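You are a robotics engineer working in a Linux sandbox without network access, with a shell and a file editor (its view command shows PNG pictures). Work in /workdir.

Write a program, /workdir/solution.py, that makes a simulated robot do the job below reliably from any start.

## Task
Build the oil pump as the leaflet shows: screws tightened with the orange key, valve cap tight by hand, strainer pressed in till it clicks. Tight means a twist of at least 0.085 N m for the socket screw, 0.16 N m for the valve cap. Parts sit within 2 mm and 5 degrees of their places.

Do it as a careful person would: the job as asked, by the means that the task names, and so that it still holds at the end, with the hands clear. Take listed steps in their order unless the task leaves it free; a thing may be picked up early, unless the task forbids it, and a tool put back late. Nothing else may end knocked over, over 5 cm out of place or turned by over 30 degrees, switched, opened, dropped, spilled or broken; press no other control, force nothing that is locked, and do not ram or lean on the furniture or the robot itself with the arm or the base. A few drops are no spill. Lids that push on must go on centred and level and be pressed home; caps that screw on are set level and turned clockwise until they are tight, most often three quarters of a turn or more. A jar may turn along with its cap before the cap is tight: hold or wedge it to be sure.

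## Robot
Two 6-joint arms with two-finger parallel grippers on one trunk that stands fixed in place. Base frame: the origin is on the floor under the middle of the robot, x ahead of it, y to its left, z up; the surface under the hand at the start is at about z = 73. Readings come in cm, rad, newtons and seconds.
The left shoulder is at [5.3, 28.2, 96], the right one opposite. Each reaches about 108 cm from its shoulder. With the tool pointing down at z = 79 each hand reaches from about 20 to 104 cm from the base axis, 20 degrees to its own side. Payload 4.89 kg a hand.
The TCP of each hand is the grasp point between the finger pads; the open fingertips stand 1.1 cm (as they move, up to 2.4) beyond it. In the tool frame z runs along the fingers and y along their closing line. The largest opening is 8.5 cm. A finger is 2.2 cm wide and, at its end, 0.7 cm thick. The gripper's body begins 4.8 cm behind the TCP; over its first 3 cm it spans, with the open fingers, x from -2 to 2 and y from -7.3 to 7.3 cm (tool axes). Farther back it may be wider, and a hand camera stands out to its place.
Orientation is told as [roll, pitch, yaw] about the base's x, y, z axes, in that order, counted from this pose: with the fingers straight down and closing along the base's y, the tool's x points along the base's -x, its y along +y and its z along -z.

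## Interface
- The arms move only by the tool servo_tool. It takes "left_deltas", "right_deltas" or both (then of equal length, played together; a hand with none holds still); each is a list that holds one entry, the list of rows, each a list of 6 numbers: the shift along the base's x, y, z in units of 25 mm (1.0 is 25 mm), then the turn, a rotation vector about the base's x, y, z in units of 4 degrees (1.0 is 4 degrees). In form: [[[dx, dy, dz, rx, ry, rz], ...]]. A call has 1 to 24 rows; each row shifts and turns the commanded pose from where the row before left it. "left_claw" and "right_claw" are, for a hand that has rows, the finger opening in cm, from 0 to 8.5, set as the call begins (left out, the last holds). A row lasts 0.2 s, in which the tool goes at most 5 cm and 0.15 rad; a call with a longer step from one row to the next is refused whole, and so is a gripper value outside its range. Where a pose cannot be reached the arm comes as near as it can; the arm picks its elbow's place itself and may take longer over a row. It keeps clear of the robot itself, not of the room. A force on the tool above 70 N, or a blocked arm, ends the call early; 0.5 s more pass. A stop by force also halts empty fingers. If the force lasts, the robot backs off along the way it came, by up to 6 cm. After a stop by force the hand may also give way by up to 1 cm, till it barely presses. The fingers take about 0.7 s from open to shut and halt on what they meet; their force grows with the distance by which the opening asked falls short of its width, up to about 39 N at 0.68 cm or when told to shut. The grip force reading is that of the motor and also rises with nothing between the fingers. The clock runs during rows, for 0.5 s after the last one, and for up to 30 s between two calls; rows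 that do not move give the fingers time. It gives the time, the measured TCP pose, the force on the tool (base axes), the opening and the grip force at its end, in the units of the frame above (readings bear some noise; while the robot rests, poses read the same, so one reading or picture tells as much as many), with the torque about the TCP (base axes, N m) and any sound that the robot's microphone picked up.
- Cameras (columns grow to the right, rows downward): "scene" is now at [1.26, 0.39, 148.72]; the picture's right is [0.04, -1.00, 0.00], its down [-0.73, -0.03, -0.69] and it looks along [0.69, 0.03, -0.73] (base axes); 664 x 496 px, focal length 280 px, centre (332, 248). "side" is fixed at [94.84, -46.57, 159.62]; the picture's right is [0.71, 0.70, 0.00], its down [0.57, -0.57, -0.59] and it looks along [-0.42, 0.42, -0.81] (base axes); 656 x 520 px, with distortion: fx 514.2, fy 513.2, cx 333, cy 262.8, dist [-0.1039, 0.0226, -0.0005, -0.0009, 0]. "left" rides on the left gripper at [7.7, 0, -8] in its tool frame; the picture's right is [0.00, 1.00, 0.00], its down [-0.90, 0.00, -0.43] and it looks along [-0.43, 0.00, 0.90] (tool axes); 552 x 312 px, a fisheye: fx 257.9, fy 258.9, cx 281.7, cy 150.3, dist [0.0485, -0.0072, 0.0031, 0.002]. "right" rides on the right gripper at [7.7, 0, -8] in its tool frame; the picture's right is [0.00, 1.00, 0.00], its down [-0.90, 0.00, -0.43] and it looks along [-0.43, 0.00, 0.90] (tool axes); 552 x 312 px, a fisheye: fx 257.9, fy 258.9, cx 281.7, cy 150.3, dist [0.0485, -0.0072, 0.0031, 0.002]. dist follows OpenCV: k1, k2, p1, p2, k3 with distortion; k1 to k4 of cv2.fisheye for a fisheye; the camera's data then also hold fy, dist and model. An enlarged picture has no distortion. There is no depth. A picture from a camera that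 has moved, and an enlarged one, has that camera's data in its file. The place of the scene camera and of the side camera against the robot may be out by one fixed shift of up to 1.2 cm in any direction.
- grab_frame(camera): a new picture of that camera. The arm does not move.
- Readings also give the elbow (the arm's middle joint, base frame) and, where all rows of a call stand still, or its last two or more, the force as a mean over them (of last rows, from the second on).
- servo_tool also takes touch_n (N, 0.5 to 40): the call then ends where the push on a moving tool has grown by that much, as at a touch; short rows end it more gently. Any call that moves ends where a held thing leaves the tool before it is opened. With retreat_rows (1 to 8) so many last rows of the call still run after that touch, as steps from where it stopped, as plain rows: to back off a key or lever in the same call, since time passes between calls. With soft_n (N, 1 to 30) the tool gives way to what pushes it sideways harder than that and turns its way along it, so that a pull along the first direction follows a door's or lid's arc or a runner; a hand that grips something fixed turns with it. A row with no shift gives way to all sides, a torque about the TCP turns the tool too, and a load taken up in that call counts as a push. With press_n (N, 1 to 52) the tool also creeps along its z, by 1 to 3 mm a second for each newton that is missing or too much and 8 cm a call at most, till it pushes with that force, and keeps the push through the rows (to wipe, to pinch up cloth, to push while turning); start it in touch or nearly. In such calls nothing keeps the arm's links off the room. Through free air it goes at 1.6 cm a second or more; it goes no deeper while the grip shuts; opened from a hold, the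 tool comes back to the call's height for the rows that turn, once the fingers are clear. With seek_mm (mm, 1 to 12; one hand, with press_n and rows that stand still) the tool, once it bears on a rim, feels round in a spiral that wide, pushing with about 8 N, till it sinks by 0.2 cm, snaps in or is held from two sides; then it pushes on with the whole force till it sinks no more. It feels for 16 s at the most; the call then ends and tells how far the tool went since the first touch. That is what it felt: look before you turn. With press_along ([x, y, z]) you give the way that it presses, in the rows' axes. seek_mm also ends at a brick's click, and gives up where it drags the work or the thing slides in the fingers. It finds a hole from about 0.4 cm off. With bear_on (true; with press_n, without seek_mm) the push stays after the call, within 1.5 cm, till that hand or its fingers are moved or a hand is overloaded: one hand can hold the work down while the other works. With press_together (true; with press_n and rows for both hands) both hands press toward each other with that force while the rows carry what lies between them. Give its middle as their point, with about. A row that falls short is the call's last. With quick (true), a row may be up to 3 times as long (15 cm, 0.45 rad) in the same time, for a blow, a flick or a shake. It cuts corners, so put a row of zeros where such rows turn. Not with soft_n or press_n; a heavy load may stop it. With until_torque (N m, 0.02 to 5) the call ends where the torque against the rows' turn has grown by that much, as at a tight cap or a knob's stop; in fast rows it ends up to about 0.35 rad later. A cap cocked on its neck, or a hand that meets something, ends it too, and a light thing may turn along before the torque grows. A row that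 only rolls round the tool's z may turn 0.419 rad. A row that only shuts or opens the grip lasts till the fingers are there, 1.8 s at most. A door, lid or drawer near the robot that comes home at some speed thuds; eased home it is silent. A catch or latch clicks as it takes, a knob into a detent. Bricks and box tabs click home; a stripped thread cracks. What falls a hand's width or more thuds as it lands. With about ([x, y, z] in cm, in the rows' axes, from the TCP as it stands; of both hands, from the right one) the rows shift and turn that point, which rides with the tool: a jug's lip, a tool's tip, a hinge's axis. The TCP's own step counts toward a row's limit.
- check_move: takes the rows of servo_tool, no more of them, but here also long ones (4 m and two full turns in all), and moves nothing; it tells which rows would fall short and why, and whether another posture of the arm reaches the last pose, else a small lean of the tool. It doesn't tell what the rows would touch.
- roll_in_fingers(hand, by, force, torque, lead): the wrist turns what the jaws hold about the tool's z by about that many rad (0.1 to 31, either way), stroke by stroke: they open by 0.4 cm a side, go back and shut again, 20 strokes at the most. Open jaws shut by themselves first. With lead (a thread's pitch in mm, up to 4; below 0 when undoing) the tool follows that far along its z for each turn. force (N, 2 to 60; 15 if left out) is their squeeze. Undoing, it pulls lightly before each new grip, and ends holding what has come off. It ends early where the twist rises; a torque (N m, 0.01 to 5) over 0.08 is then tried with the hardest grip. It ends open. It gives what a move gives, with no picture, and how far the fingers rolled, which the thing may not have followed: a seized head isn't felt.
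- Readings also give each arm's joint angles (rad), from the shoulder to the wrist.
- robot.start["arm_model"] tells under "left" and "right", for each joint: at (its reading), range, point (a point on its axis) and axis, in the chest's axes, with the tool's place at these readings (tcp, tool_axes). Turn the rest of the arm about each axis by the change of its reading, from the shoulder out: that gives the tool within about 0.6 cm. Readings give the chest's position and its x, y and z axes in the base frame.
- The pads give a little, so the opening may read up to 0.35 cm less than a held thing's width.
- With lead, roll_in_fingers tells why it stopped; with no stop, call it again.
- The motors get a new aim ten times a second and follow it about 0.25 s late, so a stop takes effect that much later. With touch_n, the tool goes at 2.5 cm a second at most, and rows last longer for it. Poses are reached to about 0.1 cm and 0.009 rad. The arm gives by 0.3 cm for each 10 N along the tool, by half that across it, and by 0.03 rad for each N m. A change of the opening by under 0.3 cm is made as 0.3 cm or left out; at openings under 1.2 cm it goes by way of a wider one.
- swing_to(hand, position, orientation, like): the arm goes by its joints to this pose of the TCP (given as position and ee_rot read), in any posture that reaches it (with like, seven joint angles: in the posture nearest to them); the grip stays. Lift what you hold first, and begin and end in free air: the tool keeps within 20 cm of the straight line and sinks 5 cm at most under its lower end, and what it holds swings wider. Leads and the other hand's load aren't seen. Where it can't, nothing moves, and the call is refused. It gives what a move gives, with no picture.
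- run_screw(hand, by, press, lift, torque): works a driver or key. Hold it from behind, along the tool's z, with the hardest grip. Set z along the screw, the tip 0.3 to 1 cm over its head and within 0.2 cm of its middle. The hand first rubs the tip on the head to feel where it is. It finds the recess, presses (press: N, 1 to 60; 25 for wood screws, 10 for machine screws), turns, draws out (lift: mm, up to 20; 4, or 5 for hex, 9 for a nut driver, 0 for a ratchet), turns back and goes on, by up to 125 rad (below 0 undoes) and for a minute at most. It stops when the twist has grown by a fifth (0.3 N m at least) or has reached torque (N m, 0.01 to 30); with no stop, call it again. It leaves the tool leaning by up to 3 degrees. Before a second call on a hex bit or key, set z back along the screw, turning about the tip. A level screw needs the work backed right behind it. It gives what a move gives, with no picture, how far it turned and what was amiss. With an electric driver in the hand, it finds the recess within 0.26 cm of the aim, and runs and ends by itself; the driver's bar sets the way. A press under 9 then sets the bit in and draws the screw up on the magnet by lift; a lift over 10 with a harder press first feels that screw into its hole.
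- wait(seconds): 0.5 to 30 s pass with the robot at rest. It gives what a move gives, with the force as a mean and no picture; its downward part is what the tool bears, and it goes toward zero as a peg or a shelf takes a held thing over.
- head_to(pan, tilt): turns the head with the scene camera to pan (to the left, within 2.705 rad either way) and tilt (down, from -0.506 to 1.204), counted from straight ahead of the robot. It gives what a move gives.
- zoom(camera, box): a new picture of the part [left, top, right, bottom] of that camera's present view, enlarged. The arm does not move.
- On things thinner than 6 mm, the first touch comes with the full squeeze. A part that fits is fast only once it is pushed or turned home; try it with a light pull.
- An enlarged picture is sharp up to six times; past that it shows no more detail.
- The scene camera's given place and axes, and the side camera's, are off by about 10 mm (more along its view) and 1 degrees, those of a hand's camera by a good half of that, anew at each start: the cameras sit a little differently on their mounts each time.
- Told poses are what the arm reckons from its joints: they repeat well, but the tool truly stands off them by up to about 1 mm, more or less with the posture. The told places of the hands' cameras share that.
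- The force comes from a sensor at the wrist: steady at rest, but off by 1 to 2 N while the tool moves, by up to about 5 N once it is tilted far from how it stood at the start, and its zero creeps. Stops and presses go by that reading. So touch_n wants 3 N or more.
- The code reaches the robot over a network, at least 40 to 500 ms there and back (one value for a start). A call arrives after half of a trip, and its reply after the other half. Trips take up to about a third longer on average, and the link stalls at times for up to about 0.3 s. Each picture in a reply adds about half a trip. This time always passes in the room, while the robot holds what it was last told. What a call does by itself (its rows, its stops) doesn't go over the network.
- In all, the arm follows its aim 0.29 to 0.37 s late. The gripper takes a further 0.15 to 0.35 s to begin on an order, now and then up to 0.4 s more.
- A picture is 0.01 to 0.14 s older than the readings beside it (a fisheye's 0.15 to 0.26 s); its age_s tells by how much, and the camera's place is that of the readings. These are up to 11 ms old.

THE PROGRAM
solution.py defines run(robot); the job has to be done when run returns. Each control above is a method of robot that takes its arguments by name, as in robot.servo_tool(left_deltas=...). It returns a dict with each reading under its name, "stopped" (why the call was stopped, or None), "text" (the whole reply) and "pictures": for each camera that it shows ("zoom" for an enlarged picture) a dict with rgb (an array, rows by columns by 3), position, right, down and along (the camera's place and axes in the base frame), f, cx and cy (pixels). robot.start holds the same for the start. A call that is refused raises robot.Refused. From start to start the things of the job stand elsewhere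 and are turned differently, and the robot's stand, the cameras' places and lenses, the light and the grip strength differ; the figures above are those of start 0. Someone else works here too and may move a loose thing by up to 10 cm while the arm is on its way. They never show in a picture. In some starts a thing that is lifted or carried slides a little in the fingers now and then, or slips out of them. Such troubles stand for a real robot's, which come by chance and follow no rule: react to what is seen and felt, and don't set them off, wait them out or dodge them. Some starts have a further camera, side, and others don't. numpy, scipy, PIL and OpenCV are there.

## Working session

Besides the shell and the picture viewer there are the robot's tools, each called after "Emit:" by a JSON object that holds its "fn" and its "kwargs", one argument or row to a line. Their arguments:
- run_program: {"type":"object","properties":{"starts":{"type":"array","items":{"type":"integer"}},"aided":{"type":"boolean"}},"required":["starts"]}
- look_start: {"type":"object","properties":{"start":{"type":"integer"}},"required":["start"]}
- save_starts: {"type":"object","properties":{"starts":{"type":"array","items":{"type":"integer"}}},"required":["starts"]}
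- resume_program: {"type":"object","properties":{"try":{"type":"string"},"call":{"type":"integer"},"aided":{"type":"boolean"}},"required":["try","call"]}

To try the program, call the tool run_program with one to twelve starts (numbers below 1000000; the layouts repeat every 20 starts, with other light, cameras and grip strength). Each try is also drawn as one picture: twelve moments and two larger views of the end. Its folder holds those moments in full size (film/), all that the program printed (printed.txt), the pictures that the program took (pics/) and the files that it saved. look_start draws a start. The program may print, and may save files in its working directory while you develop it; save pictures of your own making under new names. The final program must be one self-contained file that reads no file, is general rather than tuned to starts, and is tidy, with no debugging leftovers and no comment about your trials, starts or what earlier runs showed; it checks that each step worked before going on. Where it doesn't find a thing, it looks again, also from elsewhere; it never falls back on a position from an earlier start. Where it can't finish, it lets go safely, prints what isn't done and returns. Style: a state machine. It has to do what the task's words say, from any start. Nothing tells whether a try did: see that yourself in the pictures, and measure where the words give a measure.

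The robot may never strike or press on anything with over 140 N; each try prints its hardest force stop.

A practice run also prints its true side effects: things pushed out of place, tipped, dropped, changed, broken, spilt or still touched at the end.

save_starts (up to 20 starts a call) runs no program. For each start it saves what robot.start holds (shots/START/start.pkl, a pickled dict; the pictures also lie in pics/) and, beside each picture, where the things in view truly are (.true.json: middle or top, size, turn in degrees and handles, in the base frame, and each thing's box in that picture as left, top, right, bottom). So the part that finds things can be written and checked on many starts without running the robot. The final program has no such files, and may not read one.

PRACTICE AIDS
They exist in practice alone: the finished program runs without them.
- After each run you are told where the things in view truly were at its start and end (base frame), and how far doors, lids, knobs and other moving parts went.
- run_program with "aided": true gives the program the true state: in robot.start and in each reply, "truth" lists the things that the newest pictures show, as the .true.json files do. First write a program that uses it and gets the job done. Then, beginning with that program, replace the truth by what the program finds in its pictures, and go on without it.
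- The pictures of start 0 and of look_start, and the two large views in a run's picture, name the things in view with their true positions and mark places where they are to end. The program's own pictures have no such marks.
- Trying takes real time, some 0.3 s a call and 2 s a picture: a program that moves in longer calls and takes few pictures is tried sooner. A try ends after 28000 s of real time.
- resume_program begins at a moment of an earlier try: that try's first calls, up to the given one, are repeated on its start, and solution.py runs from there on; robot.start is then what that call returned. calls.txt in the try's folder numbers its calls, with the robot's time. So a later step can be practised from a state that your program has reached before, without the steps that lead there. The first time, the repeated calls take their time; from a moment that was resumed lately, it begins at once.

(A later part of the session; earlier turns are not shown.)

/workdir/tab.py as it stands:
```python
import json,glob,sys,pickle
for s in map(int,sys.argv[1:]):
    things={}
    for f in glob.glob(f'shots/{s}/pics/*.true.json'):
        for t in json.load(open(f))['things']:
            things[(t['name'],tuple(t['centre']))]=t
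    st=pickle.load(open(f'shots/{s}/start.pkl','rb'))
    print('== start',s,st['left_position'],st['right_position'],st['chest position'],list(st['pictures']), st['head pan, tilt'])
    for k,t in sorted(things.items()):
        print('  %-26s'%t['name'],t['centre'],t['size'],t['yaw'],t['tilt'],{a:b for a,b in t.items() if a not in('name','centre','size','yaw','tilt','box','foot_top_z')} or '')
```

```bash
cd /workdir; sed -i "s/t\['size'\],t\['yaw'\],t\['tilt'\]/t.get('size'),t.get('yaw'),t.get('tilt')/" tab.py; python3 tab.py 2 3 4 5 6 7 8 9 | cut -c1-200
```

```text
== start 2 [59.01, 30.8, 102.29] [54.61, -12.75, 105.41] [0.0, -0.01, 95.99] ['scene', 'right', 'left', 'side'] [-0.007, 0.86]
  locating pin               [59.8, -19.4, 75.1] [0.8, 0.8, 2.4] 145.0 0 
  locating pin               [82.1, -9.6, 75.1] [0.8, 0.8, 2.4] 84.0 0 
  long-shafted pump gear     [63.2, 43.4, 76.2] [3.5, 3.4, 6.4] 108.0 0 
  oil pump                   [62.8, 4.4, 76.0] [18.0, 11.0, 6.0] 23.0 0 
  oil strainer               [70.7, 40.5, 75.9] [4.2, 4.2, 4.0] 16.0 0 
  pump cover                 [72.8, -11.1, 74.8] [9.2, 5.6, 1.3] 35.0 11 
  pump gear parts board      [70.5, 30.0, 74.0] [25.0, 24.0, 1.9] -87.0 0 
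  red test lead              [70.3, 50.0, 73.3] None None None {'corners': [[59.1, 51.8, 73.2], [59.1, 48.3, 73.2], [83.4, 48.0, 73.7], [83.4, 52.0, 73.7]], 'top_z': 73.7}
  relief plunger             [76.0, 29.5, 76.1] [1.2, 1.2, 4.4] 28.0 0 
  relief spring              [79.6, 29.9, 75.5] [1.1, 1.1, 3.2] 165.0 0 
  short-shafted pump gear    [59.1, 31.1, 76.0] [3.5, 3.4, 4.2] -78.0 0 
  socket screw               [58.8, -34.3, 73.8] [1.0, 1.0, 1.9] 127.0 114 
  socket screw               [62.9, -29.7, 74.3] [1.0, 1.0, 1.9] 31.0 79 
  socket screw               [69.1, -22.7, 74.3] [1.0, 1.0, 1.9] -102.0 79 
  t-handled hex key          [75.2, -29.2, 79.0] [7.2, 1.6, 10.2] -89.0 0 
  valve cap                  [78.7, 35.0, 75.2] [3.0, 3.0, 2.6] 154.0 0 
== start 3 [67.21, 26.16, 105.92] [65.41, -32.76, 107.5] [0.0, -0.01, 96.01] ['scene', 'right', 'left', 'side'] [-0.014, 0.82]
  locating pin               [63.1, -27.3, 75.1] [0.8, 0.8, 2.4] 31.0 0 
  locating pin               [72.0, -35.7, 75.1] [0.8, 0.8, 2.4] 138.0 0 
  long-shafted pump gear     [83.0, 20.6, 77.1] [3.5, 3.4, 6.4] 180.0 0 
  oil pump                   [66.2, 3.3, 76.0] [18.0, 11.0, 6.0] -7.0 0 
  oil strainer               [75.7, 35.0, 75.9] [4.2, 4.2, 4.0] -152.0 0 
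  pump cover                 [78.3, -13.2, 74.9] [9.2, 5.6, 1.3] -174.0 11 
  pump cover parts board     [72.7, -24.0, 75.4] [25.0, 24.0, 4.9] -87.0 0 
  pump gear parts board      [71.2, 24.3, 74.0] [25.0, 24.0, 1.9] -89.0 0 
  relief plunger             [79.5, 14.7, 76.1] [1.2, 1.2, 4.4] -20.0 0 
  relief spring              [60.6, 33.0, 75.5] [1.1, 1.1, 3.2] 11.0 0 
  short-shafted pump gear    [61.8, 15.3, 76.0] [3.5, 3.4, 4.2] -44.0 0 
  socket screw               [61.2, -40.8, 73.4] [1.0, 1.0, 1.9] -127.0 79 
  socket screw               [68.8, -20.6, 74.3] [1.0, 1.0, 1.9] 46.0 79 
  socket screw               [70.5, -27.3, 74.3] [1.0, 1.0, 1.9] -20.0 79 
  t-handled hex key          [77.1, -30.8, 79.0] [7.2, 1.6, 10.2] -87.0 0 
  valve cap                  [84.4, 29.7, 74.8] [3.0, 3.0, 2.6] 94.0 24 
== start 4 [54.81, 33.79, 107.17] [60.54, -17.32, 104.1] [0.01, 0.01, 95.99] ['scene', 'right', 'left', 'side'] [0.197, 0.805]
  locating pin               [57.9, -16.5, 74.2] [0.8, 0.8, 2.4] 108.0 0 
  locating pin               [77.9, -2.7, 74.2] [0.8, 0.8, 2.4] -90.0 0 
  long-shafted pump gear     [79.4, 38.5, 77.1] [3.5, 3.4, 6.4] -158.0 0 
  oil pump                   [63.1, 7.1, 76.0] [18.0, 11.0, 6.0] -169.0 0 
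  oil strainer               [69.2, 32.7, 75.9] [4.2, 4.2, 4.0] 104.0 0 
  pump cover                 [60.3, -9.6, 74.8] [9.2, 5.6, 1.3] -9.0 11 
  pump cover parts board     [71.0, -17.0, 75.4] [25.0, 24.0, 4.9] -90.0 0 
  pump gear parts board      [68.4, 33.3, 74.0] [25.0, 24.0, 1.9] -89.0 0 
  relief plunger             [76.9, 48.9, 73.5] [1.2, 1.2, 4.4] 154.0 96 
  relief spring              [73.4, 47.8, 73.5] [1.1, 1.1, 3.2] 0.0 90 
  short-shafted pump gear    [66.5, 48.2, 75.1] [3.5, 3.4, 4.2] 15.0 0 
  socket screw               [65.3, -19.8, 74.3] [1.0, 1.0, 1.9] 17.0 79 
  socket screw               [68.5, -15.2, 74.3] [1.0, 1.0, 1.9] -12.0 79 
  socket screw               [70.8, -24.6, 74.3] [1.0, 1.0, 1.9] -148.0 79 
  t-handled hex key          [75.0, -24.0, 79.0] [7.2, 1.6, 10.2] -90.0 0 
  valve cap                  [79.4, 28.2, 75.2] [3.0, 3.0, 2.6] 18.0 0 
== start 5 [59.35, 40.97, 105.57] [63.17, -18.99, 106.01] [-0.01, 0.01, 96.0] ['scene', 'right', 'left', 'side'] [0.291, 0.848]
  locating pin               [50.2, -26.5, 74.2] [0.8, 0.8, 2.4] -90.0 0 
  locating pin               [51.1, -20.0, 75.1] [0.8, 0.8, 2.4] -5.0 0 
  long-shafted pump gear     [68.5, 51.2, 77.1] [3.5, 3.4, 6.4] 29.0 0 
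  oil pump                   [57.0, 13.5, 76.0] [18.0, 11.0, 6.0] -90.0 0 
  oil strainer               [56.2, 53.2, 75.0] [4.2, 4.2, 4.0] -8.0 0 
  pump cover                 [70.0, -8.3, 75.0] [9.2, 5.6, 1.3] 97.0 10 
  pump cover parts board     [61.0, -10.7, 75.4] [25.0, 24.0, 4.9] -94.0 0 
  pump gear parts board      [61.0, 39.0, 74.0] [25.0, 24.0, 1.9] -90.0 0 
  relief plunger             [56.1, 25.2, 75.2] [1.2, 1.2, 4.4] -21.0 0 
  relief spring              [47.7, 35.8, 74.6] [1.1, 1.1, 3.2] -164.0 0 
  short-shafted pump gear    [63.2, 36.2, 76.0] [3.5, 3.4, 4.2] -173.0 0 
  socket screw               [52.2, -14.0, 74.3] [1.0, 1.0, 1.9] -49.0 79 
  socket screw               [56.4, -27.1, 73.4] [1.0, 1.0, 1.9] -98.0 79 
  socket screw               [59.3, -18.6, 74.3] [1.0, 1.0, 1.9] 150.0 79 
  t-handled hex key          [64.6, -17.9, 79.0] [7.2, 1.6, 10.2] -94.0 0 
  valve cap                  [70.4, 42.6, 75.2] [3.0, 3.0, 2.6] -143.0 0 
== start 6 [66.07, 43.3, 103.58] [68.01, -23.14, 99.8] [-0.01, 0.0, 96.0] ['scene', 'right', 'left', 'side'] [0.016, 0.846]
  locating pin               [52.6, -24.5, 74.2] [0.8, 0.8, 2.4] 114.0 0 
  locating pin               [79.1, -15.7, 74.2] [0.8, 0.8, 2.4] 94.0 0 
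  long-shafted pump gear     [64.4, 40.1, 77.1] [3.5, 3.4, 6.4] -169.0 0 
  oil pump                   [57.9, 5.1, 76.0] [18.0, 11.0, 6.0] 95.0 0 
  oil strainer               [79.1, 34.0, 74.6] [4.2, 4.2, 4.0] 17.0 67 
  pump cover                 [68.5, -12.6, 75.2] [9.2, 5.6, 1.3] -15.0 11 
  pump cover parts board     [66.0, -22.0, 75.4] [25.0, 24.0, 4.9] -90.0 0 
  red test lead              [65.3, 50.0, 73.3] None None None {'corners': [[54.1, 51.8, 73.2], [54.1, 48.3, 73.2], [78.4, 48.0, 73.7], [78.4, 52.0, 73.7]], 'top_z': 73.7}
  relief plunger             [74.3, 14.8, 75.2] [1.2, 1.2, 4.4] -4.0 0 
  relief spring              [65.3, 30.1, 75.5] [1.1, 1.1, 3.2] -69.0 0 
  short-shafted pump gear    [64.5, 23.6, 76.0] [3.5, 3.4, 4.2] 59.0 0 
  socket screw               [54.1, -28.9, 74.2] [1.0, 1.0, 1.9] 145.0 65 
  socket screw               [60.8, -19.5, 74.3] [1.0, 1.0, 1.9] -46.0 79 
  socket screw               [62.8, -31.2, 74.3] [1.0, 1.0, 1.9] -85.0 79 
  t-handled hex key          [70.0, -29.0, 79.0] [7.2, 1.6, 10.2] -90.0 0 
  valve cap                  [79.3, 20.0, 74.3] [3.0, 3.0, 2.6] -10.0 0 
== start 7 [54.78, 12.0, 106.96] [61.27, -33.31, 105.59] [-0.0, -0.02, 96.0] ['scene', 'right', 'left', 'side'] [-0.024, 0.876]
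  locating pin               [59.2, -22.6, 75.1] [0.8, 0.8, 2.4] -150.0 0 
  locating pin               [61.6, -28.9, 75.1] [0.8, 0.8, 2.4] -179.0 0 
  long-shafted pump gear     [50.0, 19.9, 77.1] [3.5, 3.4, 6.4] -63.0 0 
  oil pump                   [59.7, -7.3, 76.0] [18.0, 11.0, 6.0] 59.0 0 
  oil strainer               [75.5, 21.6, 74.6] [4.2, 4.2, 4.0] 123.0 67 
  pump cover                 [70.6, -28.8, 74.9] [9.2, 5.6, 1.3] -164.0 9 
  pump cover parts board     [61.3, -32.6, 75.4] [25.0, 24.0, 4.9] -86.0 0 
  pump gear parts board      [61.5, 18.2, 74.0] [25.0, 24.0, 1.9] -91.0 0 
  relief plunger             [68.7, 30.5, 76.1] [1.2, 1.2, 4.4] -27.0 0 
  relief spring              [62.7, 29.3, 75.5] [1.1, 1.1, 3.2] -56.0 0 
  short-shafted pump gear    [57.3, 33.7, 75.1] [3.5, 3.4, 4.2] 174.0 0 
  socket screw               [59.2, -38.7, 74.3] [1.0, 1.0, 1.9] 161.0 79 
  socket screw               [59.2, -30.5, 74.3] [1.0, 1.0, 1.9] 140.0 79 
  socket screw               [62.2, -39.8, 74.3] [1.0, 1.0, 1.9] 59.0 79 
  t-handled hex key          [65.7, -39.4, 79.0] [7.2, 1.6, 10.2] -86.0 0 
  valve cap                  [72.3, 10.0, 75.2] [3.0, 3.0, 2.6] -19.0 0 
== start 8 [54.03, 14.86, 101.7] [68.21, -38.07, 102.33] [-0.02, -0.0, 96.01] ['scene', 'right', 'left', 'side'] [-0.035, 0.836]
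  locating pin               [65.3, -26.1, 75.1] [0.8, 0.8, 2.4] -8.0 0 
  locating pin               [67.9, -41.6, 74.2] [0.8, 0.8, 2.4] -154.0 0 
  long-shafted pump gear     [69.4, 38.7, 76.2] [3.5, 3.4, 6.4] 165.0 0 
  oil pump                   [65.8, 0.4, 76.0] [18.0, 11.0, 6.0] 86.0 0 
  oil strainer               [82.6, 28.8, 75.9] [4.2, 4.2, 4.0] -154.0 0 
  pump cover                 [73.7, -23.2, 75.3] [9.2, 5.6, 1.3] -161.0 0 
  pump cover parts board     [71.0, -27.0, 75.4] [25.0, 24.0, 4.9] -90.0 0 
  relief plunger             [60.8, 12.1, 76.1] [1.2, 1.2, 4.4] -29.0 0 
  relief spring              [84.1, 19.1, 74.6] [1.1, 1.1, 3.2] 98.0 0 
  short-shafted pump gear    [76.7, 17.6, 76.0] [3.5, 3.4, 4.2] -52.0 0 
  socket screw               [57.4, -22.4, 73.4] [1.0, 1.0, 1.9] 61.0 79 
  socket screw               [61.1, -36.4, 74.3] [1.0, 1.0, 1.9] 79.0 79 
  socket screw               [65.2, -31.4, 74.3] [1.0, 1.0, 1.9] 106.0 79 
  t-handled hex key          [75.0, -34.0, 79.0] [7.2, 1.6, 10.2] -90.0 0 
  valve cap                  [70.8, 21.6, 75.2] [3.0, 3.0, 2.6] 116.0 0 
  yellow test lead           [70.3, -48.0, 73.3] None None None {'corners': [[58.2, -46.7, 73.2], [58.2, -49.2, 73.2], [83.4, -50.0, 73.7], [83.4, -46.0, 73.7]], 'top_z': 73.7}
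== start 9 [52.04, 20.85, 106.31] [66.48, -25.72, 99.94] [-0.01, 0.0, 95.99] ['scene', 'right', 'left', 'side'] [0.045, 0.901]
  locating pin               [60.7, -26.6, 75.1] [0.8, 0.8, 2.4] 5.0 0 
  locating pin               [61.9, -34.3, 75.1] [0.8, 0.8, 2.4] -103.0 0 
  long-shafted pump gear     [71.7, 35.0, 77.1] [3.5, 3.4, 6.4] 69.0 0 
  oil pump                   [54.3, 1.1, 76.0] [18.0, 11.0, 6.0] -166.0 0 
  oil strainer               [62.7, 39.1, 75.9] [4.2, 4.2, 4.0] 79.0 0 
  pump cover                 [66.4, -19.9, 75.2] [9.2, 5.6, 1.3] 8.0 13 
  pump cover parts board     [61.0, -22.0, 75.4] [25.0, 24.0, 4.9] -90.0 0 
  relief plunger             [54.6, 37.4, 76.1] [1.2, 1.2, 4.4] -101.0 0 
  relief spring              [67.7, 16.5, 75.5] [1.1, 1.1, 3.2] -74.0 0 
  short-shafted pump gear    [71.3, 21.1, 76.0] [3.5, 3.4, 4.2] 45.0 0 
  socket screw               [47.2, -25.4, 73.4] [1.0, 1.0, 1.9] -128.0 79 
  socket screw               [48.5, -19.0, 73.9] [1.0, 1.0, 1.9] -175.0 123 
  socket screw               [53.2, -36.8, 73.4] [1.0, 1.0, 1.9] -80.0 79 
  t-handled hex key          [65.0, -29.0, 79.0] [7.2, 1.6, 10.2] -90.0 0 
  valve cap                  [70.0, 27.2, 75.2] [3.0, 3.0, 2.6] 81.0 0 
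  yellow plug                [75.9, -41.0, 73.7] [1.4, 1.4, 5.4] 90.0 90 
```

```bash
cd /workdir; python3 tab.py 13 14 15 16 17 18 19 | cut -c1-200
```

```text
== start 13 [63.18, 20.94, 99.06] [65.61, -44.9, 108.28] [0.01, 0.01, 96.01] ['scene', 'right', 'left', 'side'] [-0.033, 0.906]
  locating pin               [51.5, -43.2, 75.1] [0.8, 0.8, 2.4] -103.0 0 
  locating pin               [69.5, -46.3, 74.2] [0.8, 0.8, 2.4] -31.0 0 
  long-shafted pump gear     [64.9, 38.8, 74.5] [3.5, 3.4, 6.4] -133.0 107 
  oil pump                   [51.9, -5.7, 76.0] [18.0, 11.0, 6.0] 25.0 0 
  oil strainer               [65.7, 19.7, 75.9] [4.2, 4.2, 4.0] 143.0 0 
  pump cover                 [52.1, -21.7, 75.1] [9.2, 5.6, 1.3] 49.0 12 
  pump gear parts board      [61.6, 19.8, 74.0] [25.0, 24.0, 1.9] -94.0 0 
  red test lead              [60.3, 40.1, 73.3] None None None {'corners': [[49.0, 41.8, 73.2], [49.1, 38.3, 73.2], [73.3, 38.1, 73.7], [73.4, 42.0, 73.7]], 'top_z': 73.7}
  relief plunger             [58.0, 10.8, 76.1] [1.2, 1.2, 4.4] 150.0 0 
  relief spring              [61.6, 7.8, 75.5] [1.1, 1.1, 3.2] 50.0 0 
  short-shafted pump gear    [77.9, 17.9, 74.6] [3.5, 3.4, 4.2] 141.0 125 
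  socket screw               [50.5, -37.4, 74.3] [1.0, 1.0, 1.9] -65.0 79 
  socket screw               [51.2, -33.7, 74.3] [1.0, 1.0, 1.9] -25.0 79 
  socket screw               [57.2, -41.3, 74.3] [1.0, 1.0, 1.9] 83.0 79 
  t-handled hex key          [65.0, -39.0, 79.0] [7.2, 1.6, 10.2] -90.0 0 
  valve cap                  [66.7, 9.5, 75.2] [3.0, 3.0, 2.6] 47.0 0 
== start 14 [70.21, 35.12, 104.76] [70.31, -31.85, 99.54] [-0.0, -0.02, 95.98] ['scene', 'right', 'left', 'side'] [0.105, 0.848]
  locating pin               [57.6, -27.4, 74.2] [0.8, 0.8, 2.4] 109.0 0 
  locating pin               [69.4, -31.4, 75.1] [0.8, 0.8, 2.4] 174.0 0 
  long-shafted pump gear     [68.6, 30.6, 77.1] [3.5, 3.4, 6.4] 111.0 0 
  oil pump                   [69.6, 3.1, 76.0] [18.0, 11.0, 6.0] 13.0 0 
  oil strainer               [73.5, 41.5, 75.9] [4.2, 4.2, 4.0] -19.0 0 
  pump cover                 [80.0, -18.3, 75.0] [9.2, 5.6, 1.3] 17.0 9 
  pump cover parts board     [71.0, -22.0, 75.4] [25.0, 24.0, 4.9] -90.0 0 
  relief plunger             [68.0, 22.8, 76.1] [1.2, 1.2, 4.4] -16.0 0 
  relief spring              [70.4, 14.9, 74.6] [1.1, 1.1, 3.2] -166.0 0 
  short-shafted pump gear    [64.2, 14.7, 75.1] [3.5, 3.4, 4.2] -121.0 0 
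  socket screw               [69.6, -25.4, 74.3] [1.0, 1.0, 1.9] 102.0 79 
  socket screw               [71.1, -18.7, 74.3] [1.0, 1.0, 1.9] -130.0 79 
  socket screw               [72.1, -29.0, 74.3] [1.0, 1.0, 1.9] -48.0 79 
  t-handled hex key          [75.0, -29.0, 79.0] [7.2, 1.6, 10.2] -90.0 0 
  valve cap                  [84.4, 29.9, 74.5] [3.0, 3.0, 2.6] 89.0 90 
  yellow test lead           [70.3, -43.0, 73.3] None None None {'corners': [[58.2, -41.7, 73.2], [58.3, -44.2, 73.2], [83.4, -45.0, 73.7], [83.4, -41.0, 73.7]], 'top_z': 73.7}
== start 15 [58.32, 19.41, 97.88] [51.59, -22.08, 98.77] [0.02, 0.0, 96.02] ['scene', 'right', 'left', 'side'] [0.033, 0.826]
  locating pin               [68.9, -18.8, 75.1] [0.8, 0.8, 2.4] 172.0 0 
  locating pin               [76.7, -40.8, 74.2] [0.8, 0.8, 2.4] -63.0 0 
  long-shafted pump gear     [57.7, 17.6, 76.2] [3.5, 3.4, 6.4] 86.0 0 
  oil pump                   [67.0, -1.5, 76.0] [18.0, 11.0, 6.0] -90.0 0 
  oil strainer               [82.2, 27.5, 75.9] [4.2, 4.2, 4.0] -169.0 0 
  pump cover                 [79.7, -21.5, 75.0] [9.2, 5.6, 1.3] 38.0 6 
  pump cover parts board     [71.0, -27.0, 75.4] [25.0, 24.0, 4.9] -90.0 0 
  pump gear parts board      [71.0, 24.0, 74.0] [25.0, 24.0, 1.9] -90.0 0 
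  relief plunger             [68.4, 22.5, 76.1] [1.2, 1.2, 4.4] 44.0 0 
  relief spring              [84.1, 20.1, 74.6] [1.1, 1.1, 3.2] -99.0 0 
  short-shafted pump gear    [75.0, 33.2, 76.0] [3.5, 3.4, 4.2] 70.0 0 
  socket screw               [60.7, -37.0, 74.3] [1.0, 1.0, 1.9] -106.0 79 
  socket screw               [61.1, -31.8, 74.3] [1.0, 1.0, 1.9] -24.0 79 
  socket screw               [70.5, -23.4, 74.3] [1.0, 1.0, 1.9] 12.0 79 
  t-handled hex key          [75.0, -34.0, 79.0] [7.2, 1.6, 10.2] -90.0 0 
  valve cap                  [76.2, 22.4, 75.2] [3.0, 3.0, 2.6] -63.0 0 
== start 16 [60.2, 45.39, 107.6] [60.68, -16.16, 104.49] [0.01, 0.01, 96.0] ['scene', 'right', 'left', 'side'] [0.284, 0.883]
  locating pin               [49.1, 2.7, 74.2] [0.8, 0.8, 2.4] -34.0 0 
  locating pin               [57.0, -14.0, 75.1] [0.8, 0.8, 2.4] 78.0 0 
  long-shafted pump gear     [41.8, 52.7, 74.4] [3.5, 3.4, 6.4] 116.0 106 
  oil pump                   [61.5, 13.5, 76.0] [18.0, 11.0, 6.0] 177.0 0 
  oil strainer               [73.1, 51.0, 75.9] [4.2, 4.2, 4.0] -153.0 0 
  pump cover                 [61.7, -5.6, 75.1] [9.2, 5.6, 1.3] -90.0 11 
  pump cover parts board     [61.0, -12.0, 75.4] [25.0, 24.0, 4.9] -90.0 0 
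  pump gear parts board      [60.6, 40.2, 74.0] [25.0, 24.0, 1.9] -94.0 0 
  relief plunger             [65.0, 31.4, 76.1] [1.2, 1.2, 4.4] 62.0 0 
  relief spring              [62.1, 24.6, 74.6] [1.1, 1.1, 3.2] -65.0 0 
  short-shafted pump gear    [47.8, 26.0, 75.1] [3.5, 3.4, 4.2] 30.0 0 
  socket screw               [48.2, -16.4, 73.4] [1.0, 1.0, 1.9] 41.0 79 
  socket screw               [56.8, -19.0, 74.3] [1.0, 1.0, 1.9] 96.0 79 
  socket screw               [59.1, -22.4, 74.3] [1.0, 1.0, 1.9] 48.0 79 
  t-handled hex key          [65.0, -19.0, 79.0] [7.2, 1.6, 10.2] -90.0 0 
  valve cap                  [65.8, 43.2, 75.2] [3.0, 3.0, 2.6] 104.0 0 
== start 17 [58.11, 27.49, 98.54] [56.18, -26.13, 98.86] [0.0, -0.01, 95.99] ['scene', 'right', 'left', 'side'] [0.143, 0.876]
  locating pin               [51.9, -15.7, 75.1] [0.8, 0.8, 2.4] 149.0 0 
  locating pin               [70.6, -3.3, 73.4] [0.8, 0.8, 2.4] 7.0 90 
  long-shafted pump gear     [54.3, 18.8, 75.0] [3.5, 3.4, 6.4] -171.0 81 
  oil pump                   [57.0, 8.5, 76.0] [18.0, 11.0, 6.0] -90.0 0 
  oil strainer               [76.0, 41.8, 74.4] [4.2, 4.2, 4.0] 61.0 63 
  pump cover                 [71.4, -19.8, 74.5] [9.2, 5.6, 1.3] -109.0 0 
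  pump cover parts board     [61.0, -17.0, 75.4] [25.0, 24.0, 4.9] -90.0 0 
  pump gear parts board      [61.5, 35.4, 74.0] [25.0, 24.0, 1.9] -93.0 0 
  relief plunger             [66.4, 24.9, 76.1] [1.2, 1.2, 4.4] -88.0 0 
  relief spring              [64.5, 19.9, 74.6] [1.1, 1.1, 3.2] 37.0 0 
  short-shafted pump gear    [76.4, 30.3, 74.7] [3.5, 3.4, 4.2] 87.0 90 
  socket screw               [49.8, -26.3, 74.3] [1.0, 1.0, 1.9] 180.0 78 
  socket screw               [49.8, -20.2, 74.3] [1.0, 1.0, 1.9] -93.0 79 
  socket screw               [60.5, -18.3, 74.3] [1.0, 1.0, 1.9] -157.0 79 
  t-handled hex key          [65.0, -24.0, 79.0] [7.2, 1.6, 10.2] -90.0 0 
  valve cap                  [65.9, 31.9, 75.2] [3.0, 3.0, 2.6] 62.0 0 
== start 18 [52.94, 18.37, 103.16] [67.23, -28.74, 103.27] [-0.0, -0.01, 95.99] ['scene', 'right', 'left', 'side'] [0.131, 0.693]
  locating pin               [53.3, -35.3, 74.2] [0.8, 0.8, 2.4] -84.0 0 
  locating pin               [63.9, -12.5, 75.1] [0.8, 0.8, 2.4] -101.0 0 
  long-shafted pump gear     [55.6, 34.7, 77.1] [3.5, 3.4, 6.4] -13.0 0 
  oil pump                   [59.8, 4.1, 76.0] [18.0, 11.0, 6.0] 33.0 0 
  oil strainer               [67.1, 38.5, 75.9] [4.2, 4.2, 4.0] -169.0 0 
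  pump cover                 [74.3, -19.3, 75.1] [9.2, 5.6, 1.3] -148.0 9 
  pump cover parts board     [66.0, -22.0, 75.4] [25.0, 24.0, 4.9] -90.0 0 
  relief plunger             [56.3, 43.1, 75.2] [1.2, 1.2, 4.4] 154.0 0 
  relief spring              [74.2, 14.1, 74.6] [1.1, 1.1, 3.2] 82.0 0 
  short-shafted pump gear    [52.9, 21.8, 75.1] [3.5, 3.4, 4.2] -83.0 0 
  socket screw               [50.6, -21.3, 73.4] [1.0, 1.0, 1.9] 127.0 79 
  socket screw               [56.3, -31.9, 74.3] [1.0, 1.0, 1.9] -4.0 79 
  socket screw               [56.7, -29.0, 74.3] [1.0, 1.0, 1.9] -7.0 79 
  t-handled hex key          [70.0, -29.0, 79.0] [7.2, 1.6, 10.2] -90.0 0 
  valve cap                  [77.3, 32.4, 75.2] [3.0, 3.0, 2.6] 17.0 0 
  yellow test lead           [65.3, -43.0, 73.3] None None None {'corners': [[53.2, -41.7, 73.2], [53.3, -44.2, 73.2], [78.4, -45.0, 73.7], [78.4, -41.0, 73.7]], 'top_z': 73.7}
== start 19 [54.67, 12.17, 100.15] [68.89, -39.19, 106.64] [-0.02, 0.01, 96.0] ['scene', 'right', 'left', 'side'] [-0.052, 0.906]
  locating pin               [50.4, -30.8, 75.1] [0.8, 0.8, 2.4] 38.0 0 
  locating pin               [50.9, -20.8, 75.1] [0.8, 0.8, 2.4] 48.0 0 
  long-shafted pump gear     [49.7, 15.5, 77.1] [3.5, 3.4, 6.4] -69.0 0 
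  oil pump                   [61.1, -9.6, 76.0] [18.0, 11.0, 6.0] -22.0 0 
  oil strainer               [67.3, 29.1, 75.9] [4.2, 4.2, 4.0] -3.0 0 
  pump cover                 [62.7, -26.2, 75.3] [9.2, 5.6, 1.3] -170.0 9 
  pump cover parts board     [61.0, -32.0, 75.4] [25.0, 24.0, 4.9] -90.0 0 
  pump gear parts board      [60.0, 21.3, 74.0] [25.0, 24.0, 1.9] -86.0 0 
  relief plunger             [74.2, 19.7, 75.2] [1.2, 1.2, 4.4] 166.0 0 
  relief spring              [68.6, 5.5, 74.6] [1.1, 1.1, 3.2] 131.0 0 
  short-shafted pump gear    [47.6, 31.7, 76.0] [3.5, 3.4, 4.2] -46.0 0 
  socket screw               [48.1, -33.4, 73.9] [1.0, 1.0, 1.9] 159.0 180 
  socket screw               [57.0, -42.5, 74.3] [1.0, 1.0, 1.9] -15.0 79 
  socket screw               [59.0, -37.8, 74.3] [1.0, 1.0, 1.9] -74.0 79 
  t-handled hex key          [65.0, -39.0, 79.0] [7.2, 1.6, 10.2] -90.0 0 
  valve cap                  [71.8, 15.7, 75.2] [3.0, 3.0, 2.6] -34.0 0 
```

```bash
cd /workdir; cat > solution.py <<'E'
import numpy as np
from PIL import Image
def run(robot):
    def z(cam,box,name):
        r=robot.zoom(camera=cam,box=box)
        print(name,r['text'][:600])
        p=r['pictures']['zoom']
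        print({k:(v.shape if k=='rgb' else v) for k,v in p.items()})
        Image.fromarray(p['rgb']).save(name+'.png')
    z('scene',[272,145,394,236],'leaf')
    z('scene',[272,150,340,200],'leaf_a')
    z('scene',[328,150,396,200],'leaf_b')
    z('scene',[272,185,340,235],'leaf_c')
    z('scene',[328,185,396,235],'leaf_d')
    z('scene',[310,240,380,290],'pump')
    z('scene',[215,220,325,295],'lb')
    z('scene',[370,220,470,295],'rb')
    z('side',[410,250,656,520],'leaf_side')
    z('right',[400,110,520,200],'pump_r')
    z('right',[225,80,410,260],'rb_r')
    z('left',[160,20,420,220],'lb_l')
    z('left',[0,0,552,312],'full_l')
    print([m for m in dir(robot) if not m.startswith('_')])
E
```

```text
(no output)
```

Emit:
{"fn": "run_program", "kwargs": {
  "starts": [0],
  "aided": true
}}

```text
start 0: the program ran to its end; ended at 4 s after 13 calls; force stops 0; side effects: none; picture: runs/002_start0/film.png
truly, at the start (base frame, cm): oil pump middle [67.0, -1.5, 76.0], turned -90.0 degrees; long-shafted pump gear middle [62.6, 21.2, 77.1], turned 131.0 degrees; short-shafted pump gear middle [68.4, 40.9, 74.6], turned -164.0 degrees; locating pin middle [57.8, -22.1, 74.2], turned 164.0 degrees; locating pin middle [84.5, -20.7, 74.2], turned -145.0 degrees; pump cover middle [76.4, -18.0, 75.3], turned -143.0 degrees; relief plunger middle [82.0, 23.8, 76.1], turned 108.0 degrees; relief spring middle [80.1, 14.5, 75.5], turned 42.0 degrees; socket screw middle [57.4, -28.3, 73.4], turned -118.0 degrees; socket screw middle [67.5, -34.0, 74.3], turned 39.0 degrees; socket screw middle [60.1, -38.4, 74.3], turned 126.0 degrees; valve cap middle [79.2, 18.9, 75.2], turned -146.0 degrees; oil strainer middle [77.1, 35.1, 75.9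], turned 12.0 degrees; t-handled hex key middle [75.0, -34.0, 79.0], turned -90.0 degrees; pump gear parts board middle [71.0, 23.7, 74.0], turned -94.0 degrees; pump cover parts board middle [71.0, -27.0, 75.4], turned -90.0 degrees
truly, at the end (base frame, cm): oil pump middle [67.0, -1.5, 76.0], turned -90.0 degrees; long-shafted pump gear middle [62.6, 21.2, 77.1], turned 131.0 degrees; short-shafted pump gear middle [68.4, 40.9, 74.6], turned -164.0 degrees; locating pin middle [57.8, -22.1, 74.2], turned 164.0 degrees; locating pin middle [84.5, -20.7, 74.2], turned -145.0 degrees; pump cover middle [76.4, -18.0, 75.3], turned -143.0 degrees; relief plunger middle [82.0, 23.8, 76.1], turned 108.0 degrees; relief spring middle [80.1, 14.5, 75.5], turned 42.0 degrees; socket screw middle [57.4, -28.3, 73.4], turned -118.0 degrees; socket screw middle [67.5, -34.0, 74.3], turned 39.0 degrees; socket screw middle [60.1, -38.4, 74.3], turned 126.0 degrees; valve cap middle [79.2, 18.9, 75.2], turned -146.0 degrees; oil strainer middle [77.1, 35.1, 75.9], turned 12.0 degrees; t-handled hex key middle [75.0, -34.0, 79.0], turned -90.0 degrees; pump gear parts board middle [71.0, 23.7, 74.0], turned -94.0 degrees; pump cover parts board middle [71.0, -27.0, 75.4], turned -90.0 degrees
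)}
pump 9.49 times; it has an f, cx and cy of its own
{'position': array([  1.26,   0.39, 148.72]), 'right': array([ 0.0388, -0.9992,  0.    ]), 'down': array([-0.7255, -0.0282, -0.6876]), 'along': array([ 0.6871,  0.0267, -0.7261]), 'f': 2657.3, 'cx': 208.7, 'cy': 86.7, 'age_s': 0.132, 'rgb': (496, 664, 3)}
lb 6.04 times; it has an f, cx and cy of its own
{'position': array([  1.26,   0.39, 148.72]), 'right': array([ 0.0388, -0.9992,  0.    ]), 'down': array([-0.7255, -0.0282, -0.6876]), 'along': array([ 0.6871,  0.0267, -0.7261]), 'f': 1691.0, 'cx': 706.3, 'cy': 190.7, 'age_s': 0.103, 'rgb': (496, 664, 3)}
rb 6.61 times; it has an f, cx and cy of its own
{'position': array([  1.26,   0.39, 148.72]), 'right': array([ 0.0388, -0.9992,  0.    ]), 'down': array([-0.7255, -0.0282, -0.6876]), 'along': array([ 0.6871,  0.0267, -0.7261]), 'f': 1852.7, 'cx': -250.0, 'cy': 185.2, 'age_s': 0.122, 'rgb': (496, 664, 3)}
leaf_side 1.80 times; it has an f, cx and cy of its own
{'position': array([ 94.84, -46.57, 159.62]), 'right': array([0.7096, 0.7046, 0.    ]), 'down': array([ 0.5681, -0.5721, -0.5916]), 'along': array([-0.4168,  0.4198, -0.8063]), 'f': 925.2, 'cx': 15.9, 'cy': 23.8, 'age_s': 0.122, 'rgb': (521, 656, 3)}
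pump_r 2.78 times; it has an f, cx and cy of its own
{'position': array([ 49.84, -32.75, 107.53]), 'right': array([-0.    ,  1.    ,  0.0015]), 'down': array([ 9.032e-01, -6.000e-04,  4.294e-01]), 'along': array([ 0.4294,  0.0013, -0.9032]), 'f': 717.6, 'cx': -350.6, 'cy': 257.6, 'age_s': 0.192, 'rgb': (552, 552, 3)}
rb_r 2.66 times; it has an f, cx and cy of its own
{'position': array([ 49.84, -32.75, 107.53]), 'right': array([-0.    ,  1.    ,  0.0015]), 'down': array([ 9.032e-01, -6.000e-04,  4.294e-01]), 'along': array([ 0.4294,  0.0013, -0.9032]), 'f': 686.8, 'cx': 161.6, 'cy': 212.5, 'age_s': 0.177, 'rgb': (552, 552, 3)}
lb_l 1.81 times; it has an f, cx and cy of its own
{'position': array([ 59.04,  25.42, 107.26]), 'right': array([-2.3e-03,  1.0e+00,  6.0e-04]), 'down': array([0.9015, 0.0018, 0.4329]), 'along': array([ 0.4329,  0.0015, -0.9015]), 'f': 465.6, 'cx': 255.0, 'cy': 345.1, 'age_s': 0.215, 'rgb': (552, 552, 3)}
full_l 0.50 times; it has an f, cx and cy of its own
{'position': array([ 59.04,  25.42, 107.26]), 'right': array([-2.3e-03,  1.0e+00,  6.0e-04]), 'down': array([0.9015, 0.0018, 0.4329]), 'along': array([ 0.4329,  0.0015, -0.9015]), 'f': 128.7, 'cx': 275.8, 'cy': 275.8, 'age_s': 0.2, 'rgb': (552, 552, 3)}
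['Refused', 'start']
```

```bash
cd /workdir; ls -R runs/002_start0; cat runs/002_start0/calls.txt
```

```text
runs/002_start0:
calls.txt
film
film.png
full_l.png
lb.png
lb_l.png
leaf.png
leaf_a.png
leaf_b.png
leaf_c.png
leaf_d.png
leaf_side.png
pics
printed.txt
pump.png
pump_r.png
rb.png
rb_r.png
solution.py

runs/002_start0/film:
00_0s.png
01_0s.png
02_0s.png
03_0s.png
04_0s.png
05_0s.png
06_4s.png
07_4s.png
08_4s.png
09_4s.png
10_4s.png
11_4s.png

runs/002_start0/pics:
000_left.json
000_left.png
000_right.json
000_right.png
000_scene.json
000_scene.png
000_side.json
000_side.png
001_zoom.json
001_zoom.png
002_zoom.json
002_zoom.png
003_zoom.json
003_zoom.png
004_zoom.json
004_zoom.png
005_zoom.json
005_zoom.png
006_zoom.json
006_zoom.png
007_zoom.json
007_zoom.png
008_zoom.json
008_zoom.png
009_zoom.json
009_zoom.png
010_zoom.json
010_zoom.png
011_zoom.json
011_zoom.png
012_zoom.json
012_zoom.png
013_zoom.json
013_zoom.png
1 0.1 s zoom
2 0.4 s zoom
3 0.7 s zoom
4 1.0 s zoom
5 1.3 s zoom
6 1.6 s zoom
7 2.0 s zoom
8 2.3 s zoom
9 2.6 s zoom
10 3.0 s zoom
11 3.3 s zoom
12 3.6 s zoom
13 3.9 s zoom
```

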